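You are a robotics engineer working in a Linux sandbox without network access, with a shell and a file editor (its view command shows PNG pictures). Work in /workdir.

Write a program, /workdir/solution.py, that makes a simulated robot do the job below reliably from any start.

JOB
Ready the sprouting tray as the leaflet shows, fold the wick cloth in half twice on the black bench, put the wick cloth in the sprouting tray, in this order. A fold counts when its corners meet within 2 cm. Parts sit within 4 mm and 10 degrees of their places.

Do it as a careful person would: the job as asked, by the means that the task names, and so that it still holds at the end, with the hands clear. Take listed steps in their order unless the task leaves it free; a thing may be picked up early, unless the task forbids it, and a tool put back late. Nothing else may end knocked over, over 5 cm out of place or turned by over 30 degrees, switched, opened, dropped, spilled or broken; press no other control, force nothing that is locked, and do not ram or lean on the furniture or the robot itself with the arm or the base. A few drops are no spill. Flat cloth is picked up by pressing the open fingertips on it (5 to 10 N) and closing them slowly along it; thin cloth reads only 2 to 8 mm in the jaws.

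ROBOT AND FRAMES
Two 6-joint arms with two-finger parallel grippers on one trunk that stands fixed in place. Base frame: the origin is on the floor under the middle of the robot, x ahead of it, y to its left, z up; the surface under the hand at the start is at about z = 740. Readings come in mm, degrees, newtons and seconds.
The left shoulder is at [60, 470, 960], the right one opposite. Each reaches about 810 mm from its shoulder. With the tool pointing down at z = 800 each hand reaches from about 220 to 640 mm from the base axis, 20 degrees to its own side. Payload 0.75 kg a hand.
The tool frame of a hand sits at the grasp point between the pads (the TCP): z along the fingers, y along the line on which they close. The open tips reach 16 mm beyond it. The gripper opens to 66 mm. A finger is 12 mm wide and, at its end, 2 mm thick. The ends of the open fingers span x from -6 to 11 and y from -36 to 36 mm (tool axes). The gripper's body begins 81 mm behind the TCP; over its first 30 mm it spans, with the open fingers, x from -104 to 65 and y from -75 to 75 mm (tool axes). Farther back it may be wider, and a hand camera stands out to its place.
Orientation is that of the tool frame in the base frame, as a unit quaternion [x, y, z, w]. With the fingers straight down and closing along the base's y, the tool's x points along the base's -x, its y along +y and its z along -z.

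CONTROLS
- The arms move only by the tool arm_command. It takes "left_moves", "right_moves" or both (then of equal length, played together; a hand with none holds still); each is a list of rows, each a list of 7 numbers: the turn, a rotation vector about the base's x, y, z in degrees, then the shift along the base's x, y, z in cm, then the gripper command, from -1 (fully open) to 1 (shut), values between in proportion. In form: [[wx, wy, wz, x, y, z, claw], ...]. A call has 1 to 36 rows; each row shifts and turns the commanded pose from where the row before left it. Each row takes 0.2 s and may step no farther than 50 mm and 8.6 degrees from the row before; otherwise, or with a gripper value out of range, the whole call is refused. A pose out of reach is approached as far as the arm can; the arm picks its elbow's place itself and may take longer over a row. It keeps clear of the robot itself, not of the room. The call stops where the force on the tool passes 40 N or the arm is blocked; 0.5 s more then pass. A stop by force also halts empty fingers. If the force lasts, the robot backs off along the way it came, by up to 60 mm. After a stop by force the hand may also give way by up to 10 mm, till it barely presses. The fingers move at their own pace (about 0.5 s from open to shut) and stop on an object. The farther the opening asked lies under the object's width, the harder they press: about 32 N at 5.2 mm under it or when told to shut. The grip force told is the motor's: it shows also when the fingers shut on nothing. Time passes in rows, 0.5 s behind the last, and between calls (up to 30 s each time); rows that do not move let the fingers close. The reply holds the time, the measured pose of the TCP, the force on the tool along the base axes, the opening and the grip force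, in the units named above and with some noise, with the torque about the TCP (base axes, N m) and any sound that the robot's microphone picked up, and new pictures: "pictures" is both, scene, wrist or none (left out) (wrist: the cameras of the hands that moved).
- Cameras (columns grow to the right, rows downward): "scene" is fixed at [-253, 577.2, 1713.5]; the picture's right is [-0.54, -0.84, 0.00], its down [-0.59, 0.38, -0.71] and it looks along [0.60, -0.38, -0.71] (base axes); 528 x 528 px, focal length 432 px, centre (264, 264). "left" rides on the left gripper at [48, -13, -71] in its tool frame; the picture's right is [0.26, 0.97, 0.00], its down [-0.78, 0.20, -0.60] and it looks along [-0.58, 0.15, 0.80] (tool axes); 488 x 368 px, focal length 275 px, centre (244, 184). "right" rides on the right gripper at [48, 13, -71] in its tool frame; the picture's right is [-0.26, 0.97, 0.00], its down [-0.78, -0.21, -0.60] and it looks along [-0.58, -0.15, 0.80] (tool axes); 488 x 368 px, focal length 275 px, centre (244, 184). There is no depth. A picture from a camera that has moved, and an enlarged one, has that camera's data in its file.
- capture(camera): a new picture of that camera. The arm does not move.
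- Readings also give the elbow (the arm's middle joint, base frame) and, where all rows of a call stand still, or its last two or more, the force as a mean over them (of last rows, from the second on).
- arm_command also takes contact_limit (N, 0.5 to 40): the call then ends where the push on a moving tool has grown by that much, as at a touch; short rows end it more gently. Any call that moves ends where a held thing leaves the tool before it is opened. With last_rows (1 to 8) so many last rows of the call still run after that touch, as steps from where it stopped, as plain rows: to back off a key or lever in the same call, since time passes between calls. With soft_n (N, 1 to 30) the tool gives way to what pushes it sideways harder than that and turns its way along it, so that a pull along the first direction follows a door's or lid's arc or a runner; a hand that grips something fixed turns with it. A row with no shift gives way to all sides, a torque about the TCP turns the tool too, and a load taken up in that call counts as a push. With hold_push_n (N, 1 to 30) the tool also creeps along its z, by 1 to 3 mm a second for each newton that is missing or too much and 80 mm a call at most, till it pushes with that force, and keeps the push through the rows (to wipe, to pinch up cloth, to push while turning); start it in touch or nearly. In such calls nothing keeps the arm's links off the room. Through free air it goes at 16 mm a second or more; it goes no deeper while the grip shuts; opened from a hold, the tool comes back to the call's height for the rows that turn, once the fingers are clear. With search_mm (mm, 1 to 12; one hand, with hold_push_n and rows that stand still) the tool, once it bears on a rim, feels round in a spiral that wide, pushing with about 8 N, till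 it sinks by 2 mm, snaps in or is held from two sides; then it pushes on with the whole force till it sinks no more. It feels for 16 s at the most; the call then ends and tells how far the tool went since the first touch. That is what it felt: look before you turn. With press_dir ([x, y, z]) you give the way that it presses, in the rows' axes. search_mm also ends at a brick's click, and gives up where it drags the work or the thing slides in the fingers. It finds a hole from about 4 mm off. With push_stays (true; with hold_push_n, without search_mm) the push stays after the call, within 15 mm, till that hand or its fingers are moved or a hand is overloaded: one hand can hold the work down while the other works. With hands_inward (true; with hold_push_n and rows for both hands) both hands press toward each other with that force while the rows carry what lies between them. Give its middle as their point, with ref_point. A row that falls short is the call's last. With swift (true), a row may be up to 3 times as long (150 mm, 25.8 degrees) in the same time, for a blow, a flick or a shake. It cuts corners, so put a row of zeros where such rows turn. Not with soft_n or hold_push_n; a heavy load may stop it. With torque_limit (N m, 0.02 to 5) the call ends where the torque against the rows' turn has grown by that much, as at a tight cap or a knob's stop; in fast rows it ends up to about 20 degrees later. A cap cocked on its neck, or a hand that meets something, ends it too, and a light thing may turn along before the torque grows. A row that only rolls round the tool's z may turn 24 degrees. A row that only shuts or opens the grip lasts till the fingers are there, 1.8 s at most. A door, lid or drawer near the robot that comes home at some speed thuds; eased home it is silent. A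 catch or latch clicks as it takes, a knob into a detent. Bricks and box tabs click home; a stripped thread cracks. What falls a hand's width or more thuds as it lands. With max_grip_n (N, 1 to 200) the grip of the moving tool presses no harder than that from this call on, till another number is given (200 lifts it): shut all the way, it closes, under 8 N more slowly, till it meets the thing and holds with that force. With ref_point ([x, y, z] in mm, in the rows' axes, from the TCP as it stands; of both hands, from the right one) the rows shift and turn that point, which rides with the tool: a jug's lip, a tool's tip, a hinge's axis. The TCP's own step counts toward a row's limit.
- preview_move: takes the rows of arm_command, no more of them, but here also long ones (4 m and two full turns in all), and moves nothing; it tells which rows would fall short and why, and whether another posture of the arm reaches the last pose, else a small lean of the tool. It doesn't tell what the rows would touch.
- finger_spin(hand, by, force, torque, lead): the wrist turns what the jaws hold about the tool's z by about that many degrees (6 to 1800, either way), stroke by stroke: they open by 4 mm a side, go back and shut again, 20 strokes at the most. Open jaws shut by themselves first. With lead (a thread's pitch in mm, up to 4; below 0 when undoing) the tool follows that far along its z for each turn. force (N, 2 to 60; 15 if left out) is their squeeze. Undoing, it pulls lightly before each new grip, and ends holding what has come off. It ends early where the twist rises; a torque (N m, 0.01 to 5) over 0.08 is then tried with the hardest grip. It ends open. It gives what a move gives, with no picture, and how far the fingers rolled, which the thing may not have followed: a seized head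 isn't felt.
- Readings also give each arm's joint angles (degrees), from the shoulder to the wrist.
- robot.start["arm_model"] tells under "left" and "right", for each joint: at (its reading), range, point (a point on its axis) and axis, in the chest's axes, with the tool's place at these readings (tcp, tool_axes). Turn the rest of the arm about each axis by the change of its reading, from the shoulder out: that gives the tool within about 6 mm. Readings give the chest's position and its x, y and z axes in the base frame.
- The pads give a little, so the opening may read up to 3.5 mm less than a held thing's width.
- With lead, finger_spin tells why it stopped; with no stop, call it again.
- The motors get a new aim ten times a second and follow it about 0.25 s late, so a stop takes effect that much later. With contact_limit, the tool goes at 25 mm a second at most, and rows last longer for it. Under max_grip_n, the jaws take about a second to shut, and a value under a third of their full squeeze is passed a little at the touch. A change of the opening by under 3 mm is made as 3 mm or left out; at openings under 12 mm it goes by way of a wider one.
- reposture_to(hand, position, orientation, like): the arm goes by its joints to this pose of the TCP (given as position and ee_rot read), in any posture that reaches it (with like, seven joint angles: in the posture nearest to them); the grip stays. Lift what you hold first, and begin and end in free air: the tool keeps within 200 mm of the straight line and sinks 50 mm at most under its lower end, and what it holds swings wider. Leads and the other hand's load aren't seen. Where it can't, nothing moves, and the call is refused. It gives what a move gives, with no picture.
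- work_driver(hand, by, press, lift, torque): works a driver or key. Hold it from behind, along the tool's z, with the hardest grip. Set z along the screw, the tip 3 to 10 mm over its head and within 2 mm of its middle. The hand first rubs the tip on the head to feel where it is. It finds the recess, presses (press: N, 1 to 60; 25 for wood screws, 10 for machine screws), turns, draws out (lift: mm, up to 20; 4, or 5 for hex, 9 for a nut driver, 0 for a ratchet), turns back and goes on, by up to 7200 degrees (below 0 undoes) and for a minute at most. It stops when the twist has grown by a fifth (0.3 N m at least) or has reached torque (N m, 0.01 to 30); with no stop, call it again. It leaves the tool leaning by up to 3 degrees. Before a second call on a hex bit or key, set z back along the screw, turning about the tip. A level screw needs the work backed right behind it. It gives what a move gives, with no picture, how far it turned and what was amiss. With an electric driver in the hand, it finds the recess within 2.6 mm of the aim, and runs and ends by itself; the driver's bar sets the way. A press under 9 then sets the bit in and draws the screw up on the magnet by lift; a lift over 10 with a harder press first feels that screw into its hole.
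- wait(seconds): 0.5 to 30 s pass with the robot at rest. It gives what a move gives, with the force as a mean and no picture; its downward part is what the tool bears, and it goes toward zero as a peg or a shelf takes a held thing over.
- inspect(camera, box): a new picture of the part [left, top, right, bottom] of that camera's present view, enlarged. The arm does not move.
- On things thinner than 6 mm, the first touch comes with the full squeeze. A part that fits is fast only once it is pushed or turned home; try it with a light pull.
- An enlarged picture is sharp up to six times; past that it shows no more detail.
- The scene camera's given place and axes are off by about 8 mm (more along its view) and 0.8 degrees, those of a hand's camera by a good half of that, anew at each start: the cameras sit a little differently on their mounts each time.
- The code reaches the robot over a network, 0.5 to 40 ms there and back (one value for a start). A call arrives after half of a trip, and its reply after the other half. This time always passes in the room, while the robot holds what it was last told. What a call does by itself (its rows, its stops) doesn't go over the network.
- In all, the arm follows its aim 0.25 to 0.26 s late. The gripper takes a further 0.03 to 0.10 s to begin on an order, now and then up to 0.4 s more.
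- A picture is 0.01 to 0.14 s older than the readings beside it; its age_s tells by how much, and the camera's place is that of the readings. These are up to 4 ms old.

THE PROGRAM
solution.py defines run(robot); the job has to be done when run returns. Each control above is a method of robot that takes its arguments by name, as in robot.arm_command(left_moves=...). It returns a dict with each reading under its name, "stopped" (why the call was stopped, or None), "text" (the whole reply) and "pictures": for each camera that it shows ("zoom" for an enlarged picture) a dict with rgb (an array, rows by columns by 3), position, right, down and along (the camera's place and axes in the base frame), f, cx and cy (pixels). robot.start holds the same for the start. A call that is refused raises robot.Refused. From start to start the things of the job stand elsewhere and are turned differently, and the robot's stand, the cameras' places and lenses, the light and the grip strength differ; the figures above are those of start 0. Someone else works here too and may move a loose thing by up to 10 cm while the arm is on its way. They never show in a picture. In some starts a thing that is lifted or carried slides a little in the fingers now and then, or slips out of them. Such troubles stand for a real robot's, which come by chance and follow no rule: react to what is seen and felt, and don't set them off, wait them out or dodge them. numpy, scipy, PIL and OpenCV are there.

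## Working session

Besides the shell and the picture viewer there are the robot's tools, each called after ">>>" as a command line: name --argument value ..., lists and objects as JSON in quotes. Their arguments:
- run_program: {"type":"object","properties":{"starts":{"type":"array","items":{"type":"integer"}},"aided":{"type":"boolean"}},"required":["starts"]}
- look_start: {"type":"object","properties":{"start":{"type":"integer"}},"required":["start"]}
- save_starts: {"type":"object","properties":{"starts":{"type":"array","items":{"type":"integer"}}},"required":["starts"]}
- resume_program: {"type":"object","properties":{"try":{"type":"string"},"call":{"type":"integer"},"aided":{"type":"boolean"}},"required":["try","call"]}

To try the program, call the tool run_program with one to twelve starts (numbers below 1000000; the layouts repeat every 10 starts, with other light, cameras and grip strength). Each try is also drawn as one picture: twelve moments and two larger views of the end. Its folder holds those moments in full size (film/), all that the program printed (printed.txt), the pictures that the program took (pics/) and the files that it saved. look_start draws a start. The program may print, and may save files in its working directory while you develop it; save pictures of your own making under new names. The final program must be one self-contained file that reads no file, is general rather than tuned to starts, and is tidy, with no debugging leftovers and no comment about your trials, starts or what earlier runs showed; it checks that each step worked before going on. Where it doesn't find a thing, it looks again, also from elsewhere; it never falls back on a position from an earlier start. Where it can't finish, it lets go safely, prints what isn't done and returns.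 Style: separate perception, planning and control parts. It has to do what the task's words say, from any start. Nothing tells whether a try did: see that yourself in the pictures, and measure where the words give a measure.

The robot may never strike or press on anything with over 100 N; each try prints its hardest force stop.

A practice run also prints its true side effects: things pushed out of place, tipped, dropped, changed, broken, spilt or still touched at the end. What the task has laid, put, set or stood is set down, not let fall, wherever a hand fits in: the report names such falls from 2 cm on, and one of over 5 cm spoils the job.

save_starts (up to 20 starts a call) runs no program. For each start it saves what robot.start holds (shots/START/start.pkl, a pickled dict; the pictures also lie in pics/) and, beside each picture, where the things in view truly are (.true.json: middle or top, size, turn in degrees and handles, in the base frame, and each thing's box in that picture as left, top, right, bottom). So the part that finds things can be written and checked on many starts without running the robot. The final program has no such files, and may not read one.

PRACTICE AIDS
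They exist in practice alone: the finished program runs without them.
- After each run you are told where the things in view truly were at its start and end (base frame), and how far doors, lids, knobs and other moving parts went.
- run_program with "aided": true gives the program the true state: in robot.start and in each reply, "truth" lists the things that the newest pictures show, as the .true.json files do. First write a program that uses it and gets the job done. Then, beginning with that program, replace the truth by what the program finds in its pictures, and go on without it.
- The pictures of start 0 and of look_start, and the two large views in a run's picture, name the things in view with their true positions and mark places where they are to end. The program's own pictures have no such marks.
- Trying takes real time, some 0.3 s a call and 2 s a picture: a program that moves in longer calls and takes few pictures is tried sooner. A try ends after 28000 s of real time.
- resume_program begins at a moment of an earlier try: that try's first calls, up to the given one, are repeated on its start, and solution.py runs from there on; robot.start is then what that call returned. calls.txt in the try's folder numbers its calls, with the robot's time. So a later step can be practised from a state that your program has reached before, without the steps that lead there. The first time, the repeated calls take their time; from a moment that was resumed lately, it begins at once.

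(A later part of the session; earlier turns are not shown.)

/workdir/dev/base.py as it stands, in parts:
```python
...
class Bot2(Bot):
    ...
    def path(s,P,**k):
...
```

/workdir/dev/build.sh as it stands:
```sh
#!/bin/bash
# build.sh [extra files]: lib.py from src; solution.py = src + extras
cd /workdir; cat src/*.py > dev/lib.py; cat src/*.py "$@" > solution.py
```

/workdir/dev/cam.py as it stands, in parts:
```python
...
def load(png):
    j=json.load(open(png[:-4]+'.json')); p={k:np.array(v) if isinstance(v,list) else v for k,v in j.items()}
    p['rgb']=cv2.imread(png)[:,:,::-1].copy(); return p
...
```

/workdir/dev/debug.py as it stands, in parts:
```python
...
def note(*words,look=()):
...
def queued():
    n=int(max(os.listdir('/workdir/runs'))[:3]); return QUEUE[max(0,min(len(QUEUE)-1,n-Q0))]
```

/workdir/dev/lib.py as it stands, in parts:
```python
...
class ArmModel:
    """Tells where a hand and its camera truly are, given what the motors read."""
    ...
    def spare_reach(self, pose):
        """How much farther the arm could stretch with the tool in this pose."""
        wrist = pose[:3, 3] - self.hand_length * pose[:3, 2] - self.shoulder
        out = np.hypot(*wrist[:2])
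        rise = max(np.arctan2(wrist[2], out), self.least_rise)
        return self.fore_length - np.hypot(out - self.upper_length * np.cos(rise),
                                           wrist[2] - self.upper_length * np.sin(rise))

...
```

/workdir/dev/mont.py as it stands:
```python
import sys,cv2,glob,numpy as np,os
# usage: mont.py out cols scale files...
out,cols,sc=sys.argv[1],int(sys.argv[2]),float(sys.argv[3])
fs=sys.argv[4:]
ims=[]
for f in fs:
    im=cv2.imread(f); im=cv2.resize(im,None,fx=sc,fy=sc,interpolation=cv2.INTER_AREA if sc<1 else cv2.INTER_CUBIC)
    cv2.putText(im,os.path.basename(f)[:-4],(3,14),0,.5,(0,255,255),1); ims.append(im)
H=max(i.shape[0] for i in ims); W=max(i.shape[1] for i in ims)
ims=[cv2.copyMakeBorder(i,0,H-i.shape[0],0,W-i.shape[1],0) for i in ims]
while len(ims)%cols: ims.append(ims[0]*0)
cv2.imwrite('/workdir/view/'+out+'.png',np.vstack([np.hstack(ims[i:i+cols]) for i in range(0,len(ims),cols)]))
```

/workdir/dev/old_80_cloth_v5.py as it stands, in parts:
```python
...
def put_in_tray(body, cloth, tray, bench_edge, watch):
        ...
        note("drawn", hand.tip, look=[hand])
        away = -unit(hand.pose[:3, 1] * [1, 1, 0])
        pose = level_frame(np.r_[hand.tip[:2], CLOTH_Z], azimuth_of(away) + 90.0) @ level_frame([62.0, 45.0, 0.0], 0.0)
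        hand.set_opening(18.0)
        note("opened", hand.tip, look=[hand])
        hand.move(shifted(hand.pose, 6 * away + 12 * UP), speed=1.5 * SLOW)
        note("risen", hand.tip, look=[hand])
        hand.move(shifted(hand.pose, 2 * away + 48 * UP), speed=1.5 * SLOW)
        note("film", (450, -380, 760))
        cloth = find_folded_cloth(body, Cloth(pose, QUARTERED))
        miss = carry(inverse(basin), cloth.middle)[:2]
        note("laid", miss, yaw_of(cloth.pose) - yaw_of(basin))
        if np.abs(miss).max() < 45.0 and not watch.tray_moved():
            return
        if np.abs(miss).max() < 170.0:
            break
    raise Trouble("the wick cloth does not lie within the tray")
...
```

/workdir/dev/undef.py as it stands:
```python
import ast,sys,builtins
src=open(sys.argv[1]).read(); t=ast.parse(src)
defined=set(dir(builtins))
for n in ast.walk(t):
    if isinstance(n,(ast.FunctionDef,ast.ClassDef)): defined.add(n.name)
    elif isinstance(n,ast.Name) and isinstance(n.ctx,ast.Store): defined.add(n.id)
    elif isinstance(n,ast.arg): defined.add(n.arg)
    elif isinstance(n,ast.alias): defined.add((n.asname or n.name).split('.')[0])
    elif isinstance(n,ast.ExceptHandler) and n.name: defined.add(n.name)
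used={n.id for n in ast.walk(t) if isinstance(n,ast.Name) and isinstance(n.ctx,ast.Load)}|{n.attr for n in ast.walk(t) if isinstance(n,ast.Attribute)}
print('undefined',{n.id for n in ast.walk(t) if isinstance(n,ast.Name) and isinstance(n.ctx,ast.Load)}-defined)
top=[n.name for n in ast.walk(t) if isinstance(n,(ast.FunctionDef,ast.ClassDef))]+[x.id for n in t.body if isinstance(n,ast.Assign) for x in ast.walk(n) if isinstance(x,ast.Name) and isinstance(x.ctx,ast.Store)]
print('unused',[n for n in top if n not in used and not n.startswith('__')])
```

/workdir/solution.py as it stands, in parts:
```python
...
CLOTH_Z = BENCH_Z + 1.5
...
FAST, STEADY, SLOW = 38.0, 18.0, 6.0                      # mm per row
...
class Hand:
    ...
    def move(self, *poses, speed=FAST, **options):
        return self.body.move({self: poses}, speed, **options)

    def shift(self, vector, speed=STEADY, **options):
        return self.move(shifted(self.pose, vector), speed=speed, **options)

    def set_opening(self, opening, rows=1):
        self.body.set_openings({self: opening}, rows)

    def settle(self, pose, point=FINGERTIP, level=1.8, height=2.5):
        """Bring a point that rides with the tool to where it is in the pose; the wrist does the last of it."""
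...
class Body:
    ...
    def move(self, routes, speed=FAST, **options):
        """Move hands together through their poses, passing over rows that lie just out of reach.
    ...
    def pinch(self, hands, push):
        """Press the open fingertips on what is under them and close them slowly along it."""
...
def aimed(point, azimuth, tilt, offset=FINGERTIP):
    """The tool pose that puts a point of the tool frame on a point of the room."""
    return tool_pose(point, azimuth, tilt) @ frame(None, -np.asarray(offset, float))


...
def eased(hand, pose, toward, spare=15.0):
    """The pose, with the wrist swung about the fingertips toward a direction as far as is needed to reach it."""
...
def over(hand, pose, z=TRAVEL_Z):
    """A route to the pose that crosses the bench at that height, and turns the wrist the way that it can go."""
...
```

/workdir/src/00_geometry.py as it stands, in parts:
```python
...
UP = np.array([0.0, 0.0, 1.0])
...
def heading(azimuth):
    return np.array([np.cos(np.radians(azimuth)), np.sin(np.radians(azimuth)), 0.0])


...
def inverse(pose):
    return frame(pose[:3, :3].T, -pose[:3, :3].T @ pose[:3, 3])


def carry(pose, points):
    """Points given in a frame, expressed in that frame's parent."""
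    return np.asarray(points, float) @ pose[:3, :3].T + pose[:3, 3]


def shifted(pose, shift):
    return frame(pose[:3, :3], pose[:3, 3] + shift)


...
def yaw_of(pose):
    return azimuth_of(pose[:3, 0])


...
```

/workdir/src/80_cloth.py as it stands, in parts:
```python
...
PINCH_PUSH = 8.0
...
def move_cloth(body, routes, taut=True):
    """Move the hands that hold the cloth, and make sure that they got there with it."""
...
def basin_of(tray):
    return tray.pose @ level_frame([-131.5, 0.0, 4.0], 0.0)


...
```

```bash
cd /workdir && for v in 1 2 3 4; do echo "== v$v $(stat -c %y dev/old_80_cloth_v$v.py)"; grep -A1 "^def " dev/old_80_cloth_v$v.py | grep -v "^--" | cut -c1-170 | paste - - | cut -c1-220 | sed 's/  */ /g'; done; ls runs | tr '\n' ' '
```

```text
== v1 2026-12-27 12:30:26.487970078 +0000
def check_cloth_held(hands):	 if any(hand.opening < HOLDS_CLOTH for hand in hands):
def find_bench_edge(hand):	 """The x of the bench's edge next to the robot."""
def find_open_cloth(body, cloth):	 """Each hand looks at the cloth from over its own side of it. Returns the cloth and the hands' pictures."""
def corner_place(picture, cloth, along, across, span):	 """Where a corner is by this picture, else by the cloth's outline."""
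def side_grips(cloth, pictures):	 """The poses in which the hands pinch the ends of the first crease, which runs square to the side edges."""
def pinch_up(body, grips):	 """Pinch flat cloth with each hand in its pose. Returns whether they all have it."""
def let_go(body, hands, rise=70.0):	 body.set_openings({hand: 24.0 for hand in hands})
def fold_first(body, cloth, bench_edge):	 """Lift the cloth by the middles of two edges, so that its halves hang together, and lay it down doubled.
def flap_pose(hand, point, spin, lean=FLAP_LEAN, tilt=0.0):	 """The hand reaches in from its side of the halved cloth, rolled about its own axis by the spin."""
def take_flap(body, cloth, bench_edge):	 """Each hand takes a corner of the overhanging end by its faces. Returns where the corners were."""
def fold_second(body, cloth, bench_edge):	 """Turn the overhanging end of the halved cloth over onto its other end. Returns the quartered cloth."""
== v2 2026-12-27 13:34:22.606776319 +0000
def check_cloth_held(hands):	 if any(hand.opening < HOLDS_CLOTH for hand in hands):
def move_cloth(body, routes):	 """Move the hands that hold the cloth, and make sure that they got there with it."""
def find_bench_edge(hand):	 """The x of the bench's edge next to the robot."""
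def find_open_cloth(body, cloth):	 """Each hand looks at the cloth from over its own side of it. Returns the cloth and the hands' pictures."""
def corner_place(picture, corner, span):	 """Where a corner is by this picture, else where it is believed to be."""
def side_grip(hand, cloth, picture):	 """The pose in which a hand pinches the middle of the edge on its own side."""
def pinch_up(body, grips):	 """Pinch flat cloth with each hand in its pose. Returns whether they all have it."""
def let_go(body, hands, rise=70.0):	 body.set_openings({hand: 24.0 for hand in hands})
def find_folded_cloth(hand, cloth):	 """Look for the folded cloth from over where it should be, then from higher up and from elsewhere."""
def fold_first(body, cloth, corner):	 """Lift the cloth by the middles of two edges, so that its halves hang together, and lay it down doubled.
def slide_cloth(hand, corner, goal):	 """Press the open fingertips on the folded cloth, and slide its near right corner from one frame to another."""
def flap_pose(hand, point, spin, lean=FLAP_LEAN, tilt=0.0):	 """The hand reaches in from its side of the cloth, rolled about its own axis by the spin."""
def measure_overhang(body, corners, bench_edge):	 """Each hand looks at its corner from close by. Returns where each corner is and how far it overhangs."""
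def take_overhang(body, places, overhangs):	 """Each hand takes its overhanging corner by the faces. Returns whether they all have it.
def take_at_edge(body, cloth, hands, bench_edge, side):	 """Slide the folded cloth till its near end overhangs the bench's edge, and take it there by its corners.
def fold_second(body, cloth, bench_edge, side):	 """Turn the overhanging end of the halved cloth over onto its other end. Returns the quartered cloth."""
def put_in_tray(hand, cloth, tray, bench_edge):	 """Take the quartered cloth by its four loose corners and draw it over the rim into the basin."""
== v3 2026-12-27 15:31:32.212672632 +0000
def check_cloth_held(hands):	 if any(hand.opening < HOLDS_CLOTH for hand in hands):
def move_cloth(body, routes):	 """Move the hands that hold the cloth, and make sure that they got there with it."""
def find_bench_edge(hand):	 """The x of the bench's edge next to the robot."""
def find_open_cloth(body, cloth):	 """Each hand looks at the cloth from over its own side of it. Returns the cloth and the hands' pictures."""
def corner_place(picture, corner, span):	 """Where a corner is by this picture, else where it is believed to be."""
def side_grip(hand, cloth, picture):	 """The pose in which a hand pinches the middle of the edge on its own side."""
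def pinch_up(body, cloth, grips):	 """Pinch the flat cloth with each hand in its pose, if it still lies there. Returns whether they all have it."""
def let_go(body, hands, rise=70.0):	 body.set_openings({hand: 24.0 for hand in hands})
def find_folded_cloth(body, cloth):	 """The right hand looks for the folded cloth from over where it should be, then from elsewhere."""
def fold_first(body, cloth, corner):	 """Lift the cloth by the middles of two edges, so that its halves hang together, and lay it down doubled.
def slide_cloth(hand, corner, goal):	 """Press the open fingertips on the folded cloth, and slide its near right corner from one frame to another."""
def flap_pose(hand, point, spin, lean=FLAP_LEAN, tilt=0.0):	 """The hand reaches in from its side of the cloth, rolled about its own axis by the spin."""
def measure_overhang(body, corners, bench_edge):	 """Each hand looks at its corner from close by. Returns where each corner is and how far it overhangs."""
def take_overhang(body, places, overhangs):	 """Each hand takes its overhanging corner by the faces. Returns whether they all have it.
def take_at_edge(body, cloth, hands, bench_edge, side):	 """Slide the folded cloth till its near end overhangs the bench's edge, and take it there by its corners.
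def fold_second(body, cloth, bench_edge, side):	 """Turn the overhanging end of the halved cloth over onto its other end. Returns the quartered cloth."""
def basin_of(tray):	 return tray.pose @ level_frame([-131.5, 0.0, 4.0], 0.0)
def trail(basin, distance, height):	 """A point of the way by which the cloth's corners are drawn into the basin, at a distance from its end."""
def draw_into_basin(hand, basin, tray_moved):	 """Draw the cloth, held by its four loose corners, over the rim into the basin, unless the tray is moved."""
def put_in_tray(body, cloth, tray, bench_edge, watch):	 """Take the quartered cloth by its four loose corners, lay it in the tray's basin and see that it lies there."""
== v4 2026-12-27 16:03:57.248629915 +0000
def check_cloth_held(hands):	 if any(hand.opening < HOLDS_CLOTH for hand in hands):
def move_cloth(body, routes):	 """Move the hands that hold the cloth, and make sure that they got there with it."""
def find_bench_edge(hand):	 """The x of the bench's edge next to the robot."""
def find_open_cloth(body, cloth):	 """Each hand looks at the cloth from over its own side of it. Returns the cloth and the hands' pictures."""
def corner_place(picture, corner, span):	 """Where a corner is by this picture, else where it is believed to be."""
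def side_grip(hand, cloth, picture):	 """The pose in which a hand pinches the middle of the edge on its own side."""
def pinch_up(body, cloth, grips):	 """Pinch the flat cloth with each hand in its pose, if it still lies there. Returns whether they all have it."""
def let_go(body, hands, rise=70.0):	 body.set_openings({hand: 24.0 for hand in hands})
def find_folded_cloth(body, cloth):	 """The right hand looks for the folded cloth from over where it should be, then from elsewhere."""
def crease_pose(hand, crease, length, roll):	 """The hand at its end of the crease, whose frame lies at the left end, with the fingers rolled toward the hems."""
def press_on_cloth(hand, pose):	 """Set the open fingertips on the cloth from above, and lean on it till the hand's load is taken away."""
def swing_halved(body, pivot, length):	 """The left hand keeps its pinch while the right one presses on the other end and draws it to the bench's edge."""
def fold_first(body, cloth, corner):	 """Lift the cloth by the middles of two edges, so that its halves hang together, and lay it down doubled.
def slide_cloth(hand, corner, goal):	 """Press the open fingertips on the folded cloth, and slide its near right corner from one frame to another."""
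def flap_pose(hand, point, spin, lean=FLAP_LEAN, tilt=0.0):	 """The hand reaches in from its side of the cloth, rolled about its own axis by the spin."""
def measure_overhang(body, corners, bench_edge):	 """Each hand looks at its corner from close by. Returns where each corner is and how far it overhangs."""
def take_overhang(body, places, overhangs):	 """Each hand takes its overhanging corner by the faces. Returns whether they all have it.
def take_at_edge(body, cloth, hands, bench_edge, side):	 """Slide the folded cloth till its near end overhangs the bench's edge, and take it there by its corners.
def fold_second(body, cloth, bench_edge, side):	 """Turn the overhanging end of the halved cloth over onto its other end. Returns the quartered cloth."""
def basin_of(tray):	 return tray.pose @ level_frame([-131.5, 0.0, 4.0], 0.0)
def trail(basin, distance, height):	 """A point of the way by which the cloth's corners are drawn into the basin, at a distance from its end."""
def draw_into_basin(hand, basin, tray_moved):	 """Draw the cloth, held by its four loose corners, over the rim into the basin, unless the tray is moved."""
def put_in_tray(body, cloth, tray, bench_edge, watch):	 """Take the quartered cloth by its four loose corners, lay it in the tray's basin and see that it lies there."""
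002_start1 002_start5 003_start1 004_start0 005_start0 006_start0 007_start0 007_start13 008_start0 009_start0 009_start21 010_start0 011_start2 012_start2 013_start3 014_start3 015_start3 016_start3 017_start3 018_start3 019_start3 020_start3 021_start3 022_start3 023_start3 024_start3 025_start3 026_start3 027_start3 028_start3 029_start3 030_start3 031_start3 032_start3 033_start3 034_start3 035_start3 036_start3 037_start3 038_start3 039_start3 040_start3 041_start3 042_start3 043_start3 044_start3 045_start3 046_start3 047_start3 048_start3 049_start3 050_start3 051_start3 052_start3 053_start3 054_start3 055_start3 056_start3 057_start3 058_start3 059_start3 060_start3 061_start3 062_start17 063_start17 064_start17 065_start17 066_start17 067_start17 068_start17 069_start17 070_start17 071_start17 072_start17 073_start17 074_start17 075_start17 076_start17 077_start17 078_start17 079_start17 080_start17 081_start17 
```

```bash
cd /workdir && cat > dev/cfg.py <<'EOF'
RESUME=('071_start17','first'); PLAN=['trial']; FILM=True; ADHOC=True
Q0=82
# tip centre, azimuth, opening, final place in the basin, final azimuth
QUEUE=[((497,-17),0,46,(32,-55),0),((386,48),-87,50,(-6,-55),0),((527,-12),40,46,(45,-55),35)]
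def trial(job):
    (x,y),az,opening,end,az1=queued()
    body,hand,left=job.body,job.right,job.left
    basin=basin_of(job.tray)
    pose=aimed([x,y,CLOTH_Z+2],az,0.0)
    pose=eased(hand,pose,heading(az+(180 if az<-45 else 0)),30.0)
    hand.aperture=opening
    body.move({h: [shifted(h.pose, [-55, h.sign * 70, 60])] for h in body.hands.values()})
    body.move({left:[shifted(left.pose,[-30,120,30])],hand:over(hand,shifted(pose,UP*40),840.0)})
    note('over',hand.tip,look=[hand])
    hand.move(shifted(pose,UP*12),speed=SLOW); hand.settle(shifted(pose,UP*10),level=1.5,height=4.0); hand.move(pose,speed=SLOW)
    note('down',hand.tip,look=[hand])
    body.pinch([hand],PINCH_PUSH)
    note('pinched',hand.tip,hand.opening,look=[hand])
    start=carry(inverse(basin),hand.tip); gate=np.array([end[0],165.0]); turn=az-yaw_of(basin)
    def drawing(x,y,h,a): return eased(hand,basin@aimed([x,y,h],a,0.0),[-1,-0.5,0])
    move_cloth(body,{hand:[shifted(hand.pose,[0,-6,8]),drawing(*(0.55*start[:2]+0.45*gate),24,az1 if az>-45 else 5),drawing(*gate,58,az1)]},taut=False)
    note('gate',hand.tip,hand.opening,look=[hand]); note('film',hand.tip)
    move_cloth(body,{hand:[drawing(end[0],y,h,az1) for y,h in ((130,60),(80,58),(20,32),(-25,12),(end[1],7))]},taut=False)
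    note('drawn',hand.tip,hand.opening,look=[hand])
    hand.set_opening(40.0,3); hand.shift(UP*70.0,2*SLOW)
    note('up',hand.tip,look=[hand])
EOF
sed -i 's/"film", (450/"film", (450/' src/80_cloth.py; dev/build.sh dev/debug.py dev/cfg.py; python3 dev/undef.py solution.py; sed -n 1,108p src/00_geometry.py | grep -A8 "def tool_pose"
```

```text
undefined set()
unused ['run', 'truth', 'run', 'ADHOC']
def tool_pose(point, azimuth, tilt):
    """Fingers down, leaning by tilt toward the azimuth, and closing across it."""
    axes = rotation([0, 0, azimuth]) @ rotation([0, -tilt, 0]) @ np.diag([-1.0, 1.0, -1.0])
    return frame(axes, point)
```

>>> resume_program --try "073_start17" --call 95 --aided true

```text
start 17: the program ran to its end; ended at 135 s after 2 calls; force stops 0; side effects: none; picture: runs/082_start17/film.png
truly, at the start (base frame, mm): sprouting tray middle [566.0, -389.0, 753.0], turned -85.0 degrees; drip feeder middle [697.0, 267.0, 789.0], turned -87.0 degrees; dial thermometer middle [506.0, 256.0, 769.0], turned -87.0 degrees; name stake middle [602.0, 262.0, 774.0], turned -87.0 degrees; moisture meter middle [554.0, 259.0, 769.0], turned -87.0 degrees; drip feeder middle [650.0, 264.0, 789.0], turned -87.0 degrees; wick cloth middle [486.0, -56.0, 740.0], its own corners [[325.0, 97.0, 741.0], [333.0, -206.0, 741.0], [637.0, -203.0, 741.0], [629.0, 99.0, 741.0]], 100% lying open; black bench top [615.0, -95.0, 740.0], turned -90.0 degrees; sprouting tray top [544.0, -391.0, 744.0], turned -85.0 degrees
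truly, at the end (base frame, mm): sprouting tray middle [566.0, -389.0, 753.0], turned -85.0 degrees; drip feeder middle [697.0, 267.0, 789.0], turned -87.0 degrees; dial thermometer middle [506.0, 256.0, 769.0], turned -87.0 degrees; name stake middle [602.0, 262.0, 774.0], turned -87.0 degrees; moisture meter middle [554.0, 259.0, 769.0], turned -87.0 degrees; drip feeder middle [650.0, 264.0, 789.0], turned -87.0 degrees; wick cloth middle [466.0, 47.0, 745.0], its own corners [[549.0, -19.0, 741.0], [534.0, -19.0, 747.0], [541.0, -21.0, 742.0], [545.0, -16.0, 742.0]], 27% lying open; black bench top [615.0, -95.0, 740.0], turned -90.0 degrees; sprouting tray top [544.0, -391.0, 744.0], turned -85.0 degrees; socket block middle [602.0, 262.0, 753.0], turned -87.0 degrees; leaflet middle [829.0, -257.0, 873.0], turned -89.0 degrees
^^^^^^^^^^^^^^^^^^^^^^^^
  File "solution.py", line 914, in spaced
    legs = np.max([[span(a, b) for a, b in zip(route, route[1:])] for route in routes], 0)
    return _wrapreduction(a, np.maximum, 'max', axis, None, out,
                          keepdims=keepdims, initial=initial, where=where)
    return ufunc.reduce(obj, axis, dtype, out, **passkwargs)
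           ~~~~~~~~~~~~^^^^^^^^^^^^^^^^^^^^^^^^^^^^^^^^^^^^^
ValueError: setting an array element with a sequence. The requested array has an inhomogeneous shape after 1 dimensions. The detected shape was (2,) + inhomogeneous part.
```

>>> resume_program --try "073_start17" --call 95 --aided true

```text
start 17: the program ran to its end; ended at 135 s after 2 calls; force stops 0; side effects: none; picture: runs/083_start17/film.png
truly, at the start (base frame, mm): sprouting tray middle [566.0, -389.0, 753.0], turned -85.0 degrees; drip feeder middle [697.0, 267.0, 789.0], turned -87.0 degrees; dial thermometer middle [506.0, 256.0, 769.0], turned -87.0 degrees; name stake middle [602.0, 262.0, 774.0], turned -87.0 degrees; moisture meter middle [554.0, 259.0, 769.0], turned -87.0 degrees; drip feeder middle [650.0, 264.0, 789.0], turned -87.0 degrees; wick cloth middle [486.0, -56.0, 740.0], its own corners [[325.0, 97.0, 741.0], [333.0, -206.0, 741.0], [637.0, -203.0, 741.0], [629.0, 99.0, 741.0]], 100% lying open; black bench top [615.0, -95.0, 740.0], turned -90.0 degrees; sprouting tray top [544.0, -391.0, 744.0], turned -85.0 degrees
truly, at the end (base frame, mm): sprouting tray middle [566.0, -389.0, 753.0], turned -85.0 degrees; drip feeder middle [697.0, 267.0, 789.0], turned -87.0 degrees; dial thermometer middle [506.0, 256.0, 769.0], turned -87.0 degrees; name stake middle [602.0, 262.0, 774.0], turned -87.0 degrees; moisture meter middle [554.0, 259.0, 769.0], turned -87.0 degrees; drip feeder middle [650.0, 264.0, 789.0], turned -87.0 degrees; wick cloth middle [466.0, 47.0, 745.0], its own corners [[549.0, -19.0, 741.0], [534.0, -19.0, 747.0], [541.0, -21.0, 742.0], [545.0, -16.0, 742.0]], 27% lying open; black bench top [615.0, -95.0, 740.0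], turned -90.0 degrees; sprouting tray top [544.0, -391.0, 744.0], turned -85.0 degrees; socket block middle [602.0, 262.0, 753.0], turned -87.0 degrees; leaflet middle [829.0, -257.0, 873.0], turned -89.0 degrees
^^^^^^^^^^^^^^^^^^^^^^^^
  File "solution.py", line 914, in spaced
    legs = np.max([[span(a, b) for a, b in zip(route, route[1:])] for route in routes], 0)
    return _wrapreduction(a, np.maximum, 'max', axis, None, out,
                          keepdims=keepdims, initial=initial, where=where)
    return ufunc.reduce(obj, axis, dtype, out, **passkwargs)
           ~~~~~~~~~~~~^^^^^^^^^^^^^^^^^^^^^^^^^^^^^^^^^^^^^
ValueError: setting an array element with a sequence. The requested array has an inhomogeneous shape after 1 dimensions. The detected shape was (2,) + inhomogeneous part.
```

```bash
cd /workdir; for r in 082 083; do d=$(ls -d runs/${r}_*); echo "--- $d"; cut -c1-150 $d/notes.txt | sed 's/array//g'; cat $d/printed.txt; done; python3 dev/mont.py a 4 0.85 runs/082*/pics/*.png runs/083*/pics/*.png
```

```text
--- runs/082_start17
[50 0s]    TRUE [[549,-19,741],[534,-19,747],[541,-21,742],[545,-16,742]] top 768 open 0.27 spread 15
[50 0s] new green 59936.00
[50 0s] == trial
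^^^^^^^^^^^^^^^^^^^^^^^^
  File "solution.py", line 914, in spaced
    legs = np.max([[span(a, b) for a, b in zip(route, route[1:])] for route in routes], 0)
    return _wrapreduction(a, np.maximum, 'max', axis, None, out,
                          keepdims=keepdims, initial=initial, where=where)
    return ufunc.reduce(obj, axis, dtype, out, **passkwargs)
           ~~~~~~~~~~~~^^^^^^^^^^^^^^^^^^^^^^^^^^^^^^^^^^^^^
ValueError: setting an array element with a sequence. The requested array has an inhomogeneous shape after 1 dimensions. The detected shape was (2,) + inhomogeneous part.

--- runs/083_start17
[50 0s]    TRUE [[549,-19,741],[534,-19,747],[541,-21,742],[545,-16,742]] top 768 open 0.27 spread 15
[50 0s] new green 59936.00
[50 0s] == trial
^^^^^^^^^^^^^^^^^^^^^^^^
  File "solution.py", line 914, in spaced
    legs = np.max([[span(a, b) for a, b in zip(route, route[1:])] for route in routes], 0)
    return _wrapreduction(a, np.maximum, 'max', axis, None, out,
                          keepdims=keepdims, initial=initial, where=where)
    return ufunc.reduce(obj, axis, dtype, out, **passkwargs)
           ~~~~~~~~~~~~^^^^^^^^^^^^^^^^^^^^^^^^^^^^^^^^^^^^^
ValueError: setting an array element with a sequence. The requested array has an inhomogeneous shape after 1 dimensions. The detected shape was (2,) + inhomogeneous part.
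```

View /workdir/view/a.png

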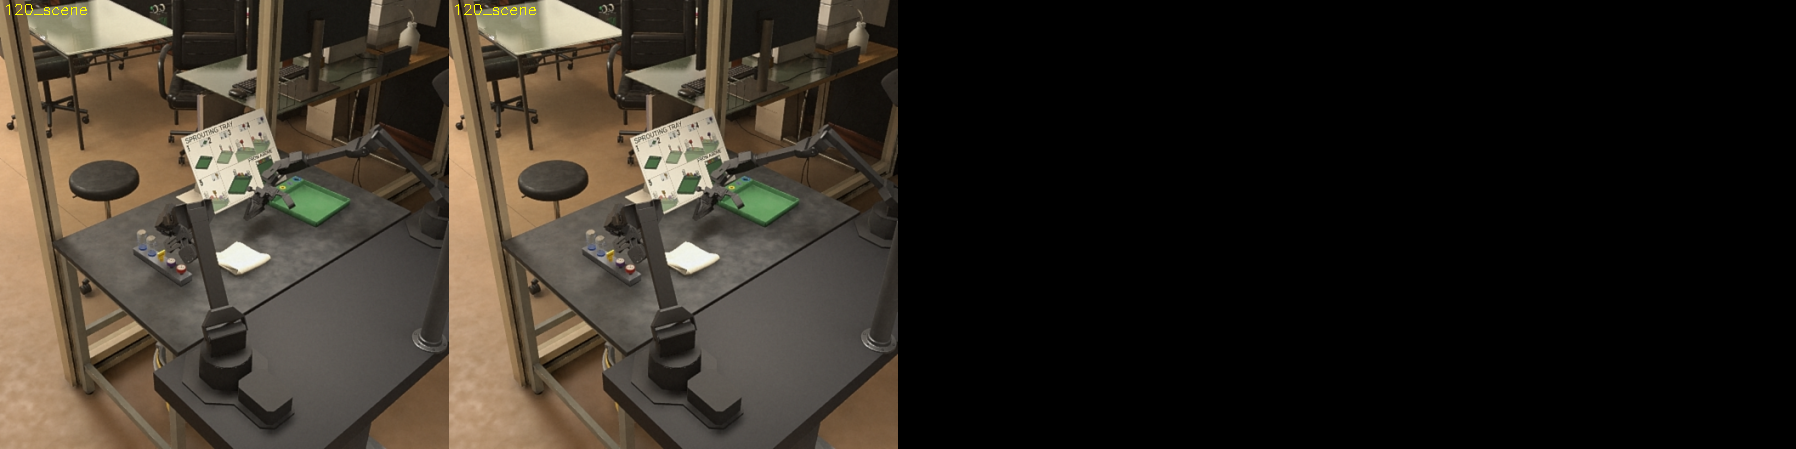

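```bash
cd /workdir && sed -i 's/Q0=82/Q0=84/; s/left:\[shifted(left.pose,\[-30,120,30\])\]/left:[shifted(left.pose,[-30,120,30])]*4/' dev/cfg.py && dev/build.sh dev/debug.py dev/cfg.py
cat > dev/rep2.sh <<'EOF'
#!/bin/bash
# rep2.sh n cols scale: notes and pictures of the n newest runs
cd /workdir; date; fs=""
for r in $(ls runs | tail -$1); do echo "--- $r"; grep -v "== [a-c,e-z]" runs/$r/notes.txt | cut -c1-${W:-150} | sed 's/array//g'; cat runs/$r/printed.txt; fs="$fs $(ls runs/$r/pics/*.png | grep -v _scene | tail -${P:-100})"; done
python3 dev/mont.py a ${2:-4} ${3:-0.85} $fs
EOF
chmod +x dev/rep2.sh
python3 - <<'EOF'
import sys; sys.path.insert(0,'/workdir/dev')
import pickle,numpy as np
from lib import *
first,base,saved=pickle.load(open('/workdir/runs/071_start17/ck_first.pkl','rb'))
m=ArmModel(first,'right')
for (x,y),az in (((497,-17),0),((386,48),-87),((527,-12),40)):
    print(m.spare_reach(aimed([x,y,743],az,0.0)), m.shoulder)
EOF
```

```text
-32.9294063575764 [  60.  -470.1  960.2]
-11.275919856468363 [  60.  -470.1  960.2]
-58.25593411177579 [  60.  -470.1  960.2]
```

```bash
cd /workdir && sed -i 's/heading(az+(180 if az<-45 else 0)),30.0)/heading(az+(0 if az<-45 else 180)),20.0); note("tilt",np.degrees(np.arccos(-pose[2,2])))/' dev/cfg.py && dev/build.sh dev/debug.py dev/cfg.py
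```

```text
(no output)
```

>>> resume_program --try "073_start17" --call 95 --aided true

```text
start 17: the program ran to its end; ended at 166 s after 19 calls; force stops 0; side effects: none; picture: runs/084_start17/film.png
truly, at the start (base frame, mm): sprouting tray middle [566.0, -389.0, 753.0], turned -85.0 degrees; drip feeder middle [697.0, 267.0, 789.0], turned -87.0 degrees; dial thermometer middle [506.0, 256.0, 769.0], turned -87.0 degrees; name stake middle [602.0, 262.0, 774.0], turned -87.0 degrees; moisture meter middle [554.0, 259.0, 769.0], turned -87.0 degrees; drip feeder middle [650.0, 264.0, 789.0], turned -87.0 degrees; wick cloth middle [486.0, -56.0, 740.0], its own corners [[325.0, 97.0, 741.0], [333.0, -206.0, 741.0], [637.0, -203.0, 741.0], [629.0, 99.0, 741.0]], 100% lying open; black bench top [615.0, -95.0, 740.0], turned -90.0 degrees; sprouting tray top [544.0, -391.0, 744.0], turned -85.0 degrees
truly, at the end (base frame, mm): sprouting tray middle [566.0, -389.0, 753.0], turned -85.0 degrees; dial thermometer middle [506.0, 256.0, 769.0], turned -87.0 degrees; name stake middle [602.0, 262.0, 774.0], turned -87.0 degrees; moisture meter middle [554.0, 259.0, 769.0], turned -87.0 degrees; wick cloth middle [555.0, -312.0, 755.0], its own corners [[642.0, -242.0, 741.0], [608.0, -455.0, 745.0], [643.0, -252.0, 752.0], [637.0, -245.0, 745.0]], 34% lying open; black bench top [615.0, -95.0, 740.0], turned -90.0 degrees; sprouting tray top [544.0, -391.0, 744.0], turned -85.0 degrees; socket block middle [602.0, 262.0, 753.0], turned -87.0 degrees; leaflet middle [829.0, -257.0, 873.0], turned -89.0 degrees
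```

>>> resume_program --try "073_start17" --call 95 --aided true

```text
start 17: the program ran to its end; ended at 164 s after 21 calls; force stops 0; side effects: none; picture: runs/085_start17/film.png
truly, at the start (base frame, mm): sprouting tray middle [566.0, -389.0, 753.0], turned -85.0 degrees; drip feeder middle [697.0, 267.0, 789.0], turned -87.0 degrees; dial thermometer middle [506.0, 256.0, 769.0], turned -87.0 degrees; name stake middle [602.0, 262.0, 774.0], turned -87.0 degrees; moisture meter middle [554.0, 259.0, 769.0], turned -87.0 degrees; drip feeder middle [650.0, 264.0, 789.0], turned -87.0 degrees; wick cloth middle [486.0, -56.0, 740.0], its own corners [[325.0, 97.0, 741.0], [333.0, -206.0, 741.0], [637.0, -203.0, 741.0], [629.0, 99.0, 741.0]], 100% lying open; black bench top [615.0, -95.0, 740.0], turned -90.0 degrees; sprouting tray top [544.0, -391.0, 744.0], turned -85.0 degrees
truly, at the end (base frame, mm): sprouting tray middle [566.0, -389.0, 753.0], turned -85.0 degrees; dial thermometer middle [506.0, 256.0, 769.0], turned -87.0 degrees; name stake middle [602.0, 262.0, 774.0], turned -87.0 degrees; moisture meter middle [554.0, 259.0, 769.0], turned -87.0 degrees; wick cloth middle [541.0, -380.0, 748.0], its own corners [[611.0, -298.0, 745.0], [613.0, -324.0, 751.0], [608.0, -307.0, 747.0], [606.0, -299.0, 746.0]], 27% lying open; black bench top [615.0, -95.0, 740.0], turned -90.0 degrees; sprouting tray top [544.0, -391.0, 744.0], turned -85.0 degrees; socket block middle [602.0, 262.0, 753.0], turned -87.0 degrees; leaflet middle [829.0, -257.0, 873.0], turned -89.0 degrees
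```

```bash
cd /workdir && dev/rep2.sh 2 4 0.85
```

```text
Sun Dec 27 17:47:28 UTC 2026
--- 084_start17
[50 0s]    TRUE [[549,-19,741],[534,-19,747],[541,-21,742],[545,-16,742]] top 768 open 0.27 spread 15
[50 0s] new green 59936.00
[50 0s] tilt 24.00
[53 142s] over [491.9 -17.6 781.3]
[56 145s]    TRUE [[549,-19,741],[534,-18,748],[541,-21,743],[544,-16,742]] top 768 open 0.27 spread 15
[56 145s] down [499.  -17.2 745.2]
[59 154s]    TRUE [[538,-35,741],[522,-39,745],[530,-31,744],[534,-31,742]] top 769 open 0.26 spread 16
[59 154s] pinched [493.6 -15.7 744.6] 7.00
[60 158s] moved [-5.6  2.3 -3.3 -0.   1.4 -0.4]
[61 158s]    TRUE [[602,-25,741],[567,-237,787],[605,-38,741],[597,-29,742]] top 809 open 0.33 spread 215
[61 158s] gate [ 554.6 -215.7  798.8] 1.50
[63 162s] moved [ 3.   2.2  5.8  0.6 -0.9 -0.1]
[64 162s]    TRUE [[642,-242,741],[597,-455,745],[643,-252,752],[637,-245,745]] top 779 open 0.34 spread 218
[64 162s] drawn [ 585.6 -434.6  756.7] 1.50
[67 166s]    TRUE [[642,-242,741],[608,-455,745],[643,-252,752],[637,-245,745]] top 779 open 0.34 spread 216
[67 166s] up [ 584.3 -435.3  821.7]
[68 166s] == done trial 
--- 085_start17
[50 0s]    TRUE [[549,-19,741],[534,-19,747],[541,-21,742],[545,-16,742]] top 768 open 0.27 spread 15
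[50 0s] new green 59936.00
[50 0s] tilt 11.00
[53 139s] over [380.2  45.8 780.7]
[57 143s]    TRUE [[549,-19,741],[533,-20,747],[541,-22,742],[544,-16,742]] top 768 open 0.27 spread 16
[57 143s] down [384.2  46.6 743.3]
[60 147s]    TRUE [[533,-23,741],[506,-25,747],[523,-23,743],[529,-19,742]] top 768 open 0.26 spread 27
[60 147s] pinched [386.8  47.3 743. ] 3.70
[62 156s] moved [-1.2  2.3 -3.2 -0.2  3.3  0.2]
[63 156s]    TRUE [[584,-106,741],[587,-130,747],[583,-113,743],[580,-106,742]] top 814 open 0.22 spread 25
[63 156s] gate [ 520.6 -219.6  799. ] 2.40
[65 160s] moved [-0.   5.3  4.4  1.  -0.4 -0.1]
[66 160s]    TRUE [[611,-298,745],[612,-325,751],[609,-308,747],[606,-299,746]] top 773 open 0.26 spread 27
[66 160s] drawn [ 544.6 -435.2  755.4] 2.40
[69 164s]    TRUE [[611,-298,745],[613,-324,751],[608,-307,747],[606,-299,746]] top 772 open 0.27 spread 26
[69 164s] up [ 545.3 -436.5  823.8]
[70 164s] == done trial 
```

View /workdir/view/a.png

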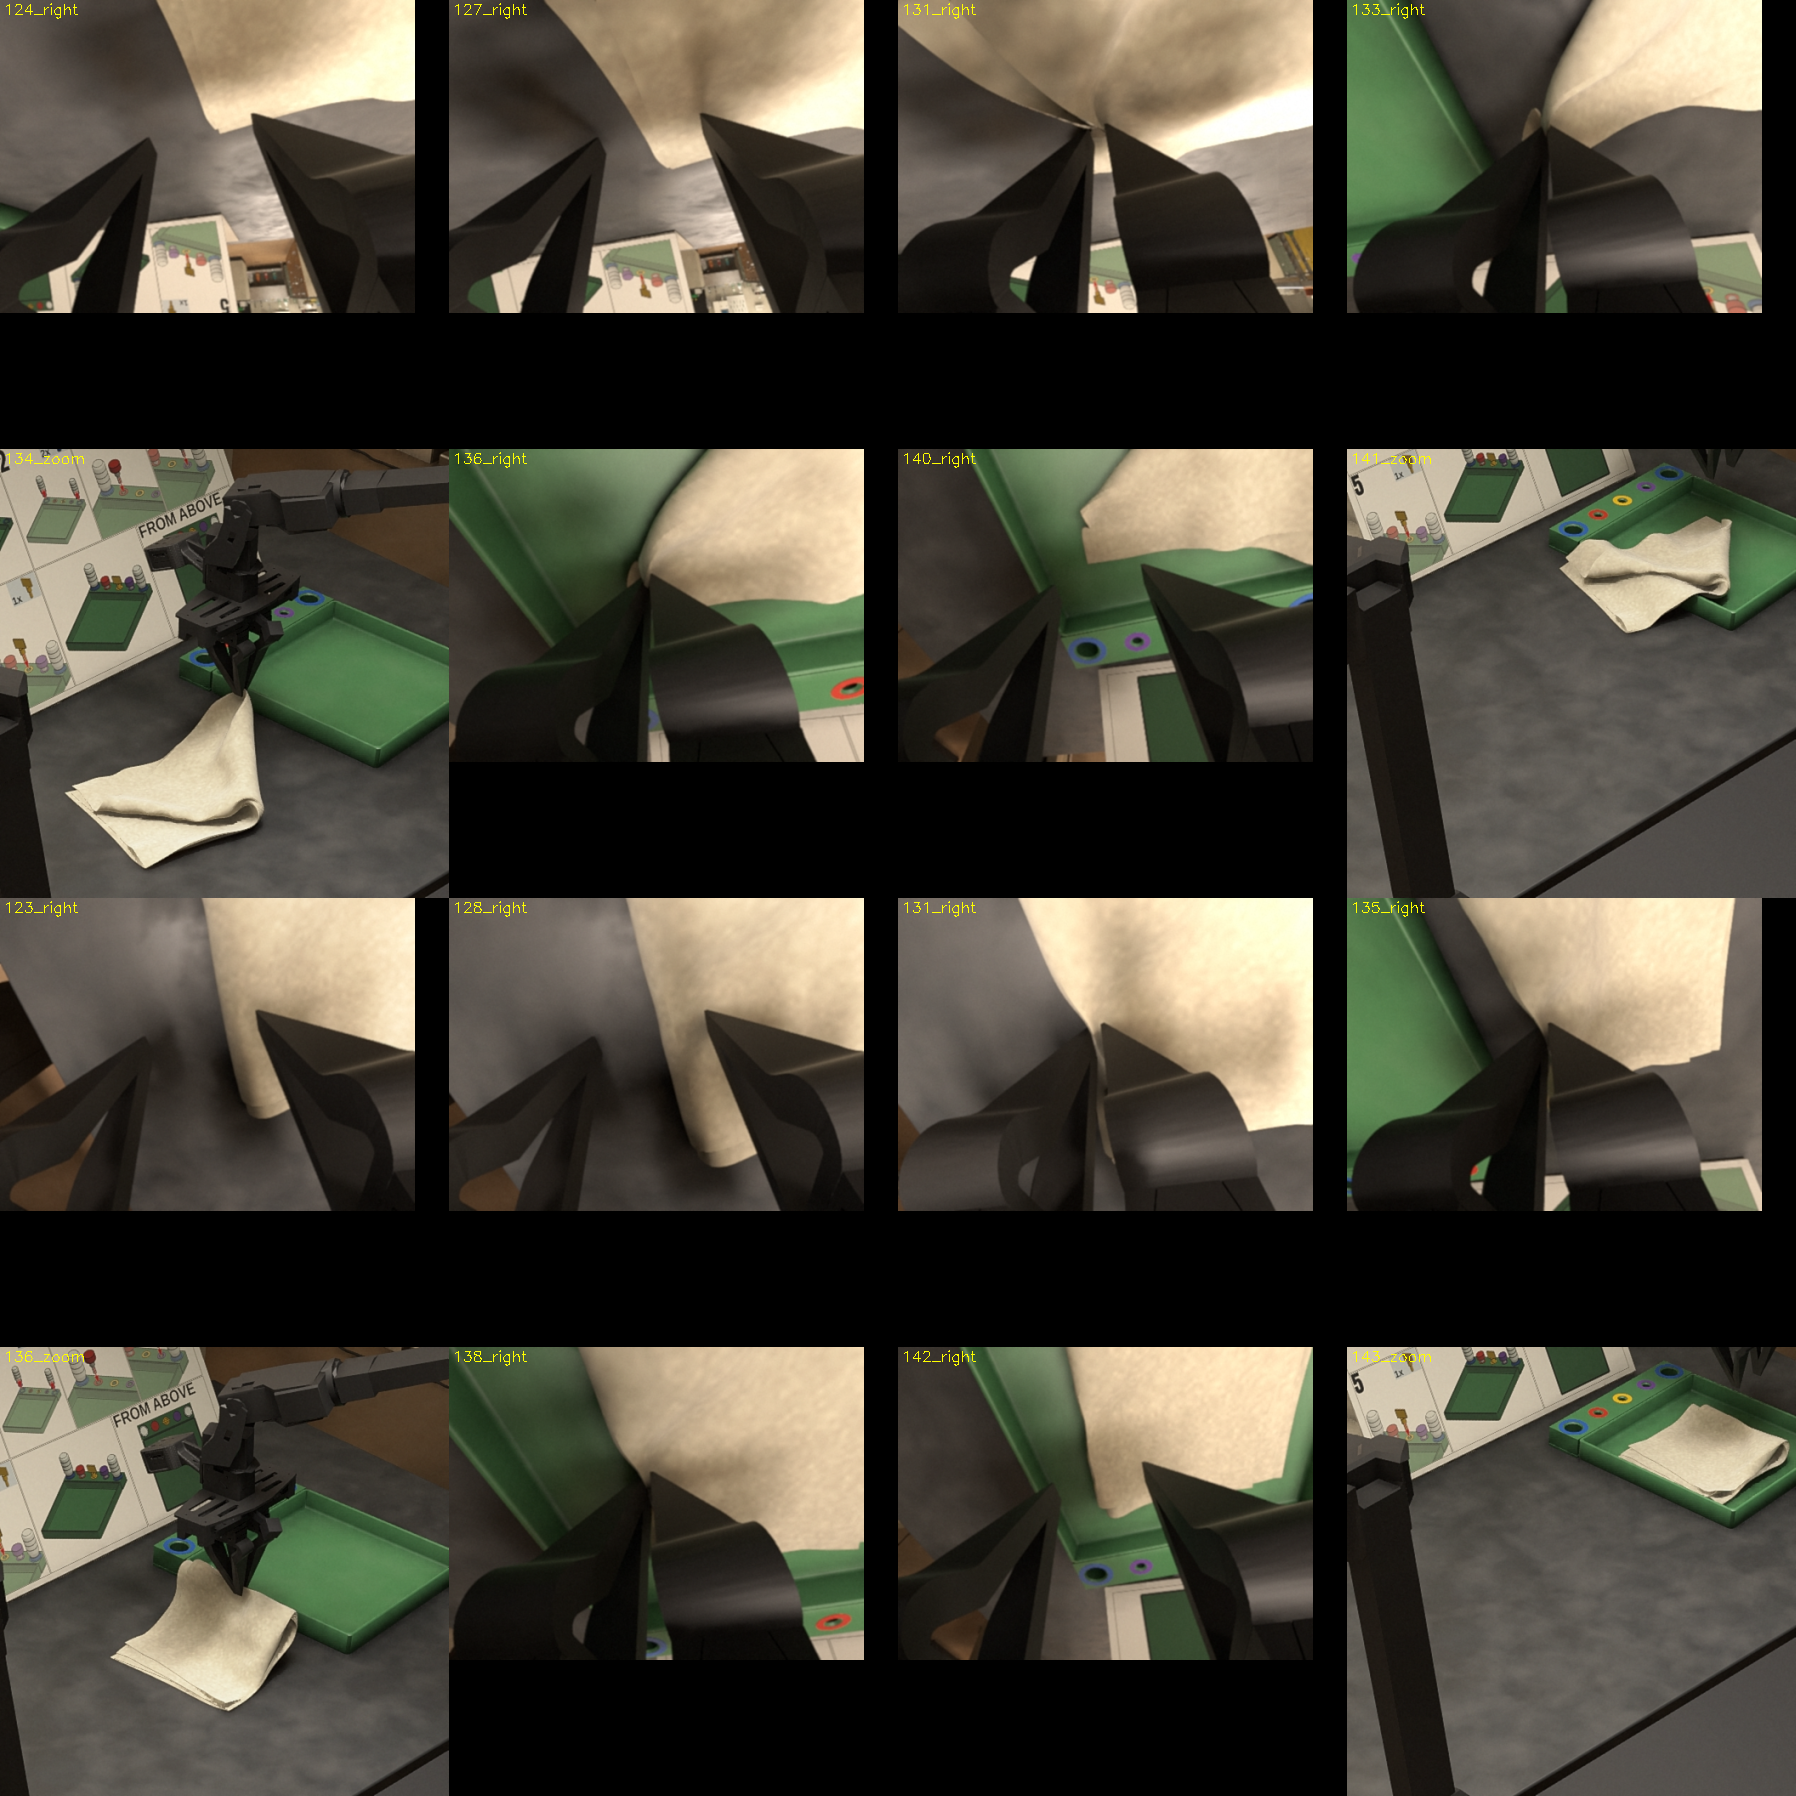

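```bash
cd /workdir && sed -i 's/Q0=84/Q0=86/; s/^QUEUE=.*/QUEUE=[((384,52),-87,36,(-6,-62),0),((379,62),-87,36,(-14,-62),0)]/' dev/cfg.py && dev/build.sh dev/debug.py dev/cfg.py
```

```text
(no output)
```

>>> resume_program --try "073_start17" --call 95 --aided true

```text
start 17: the program ran to its end; ended at 156 s after 13 calls; force stops 0; side effects: none; picture: runs/086_start17/film.png
truly, at the start (base frame, mm): sprouting tray middle [566.0, -389.0, 753.0], turned -85.0 degrees; drip feeder middle [697.0, 267.0, 789.0], turned -87.0 degrees; dial thermometer middle [506.0, 256.0, 769.0], turned -87.0 degrees; name stake middle [602.0, 262.0, 774.0], turned -87.0 degrees; moisture meter middle [554.0, 259.0, 769.0], turned -87.0 degrees; drip feeder middle [650.0, 264.0, 789.0], turned -87.0 degrees; wick cloth middle [486.0, -56.0, 740.0], its own corners [[325.0, 97.0, 741.0], [333.0, -206.0, 741.0], [637.0, -203.0, 741.0], [629.0, 99.0, 741.0]], 100% lying open; black bench top [615.0, -95.0, 740.0], turned -90.0 degrees; sprouting tray top [544.0, -391.0, 744.0], turned -85.0 degrees
truly, at the end (base frame, mm): sprouting tray middle [566.0, -389.0, 753.0], turned -85.0 degrees; dial thermometer middle [506.0, 256.0, 769.0], turned -87.0 degrees; name stake middle [602.0, 262.0, 774.0], turned -87.0 degrees; moisture meter middle [554.0, 259.0, 769.0], turned -87.0 degrees; wick cloth middle [465.0, 29.0, 744.0], its own corners [[569.0, -1.0, 741.0], [548.0, -8.0, 747.0], [559.0, -3.0, 743.0], [564.0, 1.0, 742.0]], 27% lying open; black bench top [615.0, -95.0, 740.0], turned -90.0 degrees; sprouting tray top [544.0, -391.0, 744.0], turned -85.0 degrees; socket block middle [602.0, 262.0, 753.0], turned -87.0 degrees; leaflet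 middle [829.0, -257.0, 873.0], turned -89.0 degrees
Traceback (most recent call last):
  File "solution.py", line 2124, in run
    steps[name]() if name in steps else globals()[name](job)
                                        ~~~~~~~~~~~~~~~^^^^^
  File "solution.py", line 2154, in trial
    move_cloth(body,{hand:[shifted(hand.pose,[0,-6,8]),drawing(*(0.55*start[:2]+0.45*gate),24,az1 if az>-45 else 5),drawing(*gate,58,az1)]},taut=False)
    ~~~~~~~~~~^^^^^^^^^^^^^^^^^^^^^^^^^^^^^^^^^^^^^^^^^^^^^^^^^^^^^^^^^^^^^^^^^^^^^^^^^^^^^^^^^^^^^^^^^^^^^^^^^^^^^^^^^^^^^^^^^^^^^^^^^^^^^^^^^^^^^^^^^
  File "solution.py", line 1549, in move_cloth
    check_cloth_held(routes)
    ~~~~~~~~~~~~~~~~^^^^^^^^
  File "solution.py", line 1542, in check_cloth_held
    raise Dropped("the wick cloth slipped out of the fingers")
<run_path>.Dropped: the wick cloth slipped out of the fingers
```

>>> resume_program --try "073_start17" --call 95 --aided true

```text
start 17: the program ran to its end; ended at 156 s after 13 calls; force stops 0; side effects: none; picture: runs/087_start17/film.png
truly, at the start (base frame, mm): sprouting tray middle [566.0, -389.0, 753.0], turned -85.0 degrees; drip feeder middle [697.0, 267.0, 789.0], turned -87.0 degrees; dial thermometer middle [506.0, 256.0, 769.0], turned -87.0 degrees; name stake middle [602.0, 262.0, 774.0], turned -87.0 degrees; moisture meter middle [554.0, 259.0, 769.0], turned -87.0 degrees; drip feeder middle [650.0, 264.0, 789.0], turned -87.0 degrees; wick cloth middle [486.0, -56.0, 740.0], its own corners [[325.0, 97.0, 741.0], [333.0, -206.0, 741.0], [637.0, -203.0, 741.0], [629.0, 99.0, 741.0]], 100% lying open; black bench top [615.0, -95.0, 740.0], turned -90.0 degrees; sprouting tray top [544.0, -391.0, 744.0], turned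 -85.0 degrees
truly, at the end (base frame, mm): sprouting tray middle [566.0, -389.0, 753.0], turned -85.0 degrees; dial thermometer middle [506.0, 256.0, 769.0], turned -87.0 degrees; name stake middle [602.0, 262.0, 774.0], turned -87.0 degrees; moisture meter middle [554.0, 259.0, 769.0], turned -87.0 degrees; wick cloth middle [448.0, 46.0, 744.0], its own corners [[536.0, -13.0, 741.0], [520.0, -15.0, 746.0], [528.0, -16.0, 742.0], [532.0, -10.0, 742.0]], 27% lying open; black bench top [615.0, -95.0, 740.0], turned -90.0 degrees; sprouting tray top [544.0, -391.0, 744.0], turned -85.0 degrees; socket block middle [602.0, 262.0, 753.0], turned -87.0 degrees; leaflet middle [829.0, -257.0, 873.0], turned -89.0 degrees
Traceback (most recent call last):
  File "solution.py", line 2124, in run
    steps[name]() if name in steps else globals()[name](job)
                                        ~~~~~~~~~~~~~~~^^^^^
  File "solution.py", line 2154, in trial
    move_cloth(body,{hand:[shifted(hand.pose,[0,-6,8]),drawing(*(0.55*start[:2]+0.45*gate),24,az1 if az>-45 else 5),drawing(*gate,58,az1)]},taut=False)
    ~~~~~~~~~~^^^^^^^^^^^^^^^^^^^^^^^^^^^^^^^^^^^^^^^^^^^^^^^^^^^^^^^^^^^^^^^^^^^^^^^^^^^^^^^^^^^^^^^^^^^^^^^^^^^^^^^^^^^^^^^^^^^^^^^^^^^^^^^^^^^^^^^^^
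  File "solution.py", line 1549, in move_cloth
    check_cloth_held(routes)
    ~~~~~~~~~~~~~~~~^^^^^^^^
  File "solution.py", line 1542, in check_cloth_held
    raise Dropped("the wick cloth slipped out of the fingers")
<run_path>.Dropped: the wick cloth slipped out of the fingers
```

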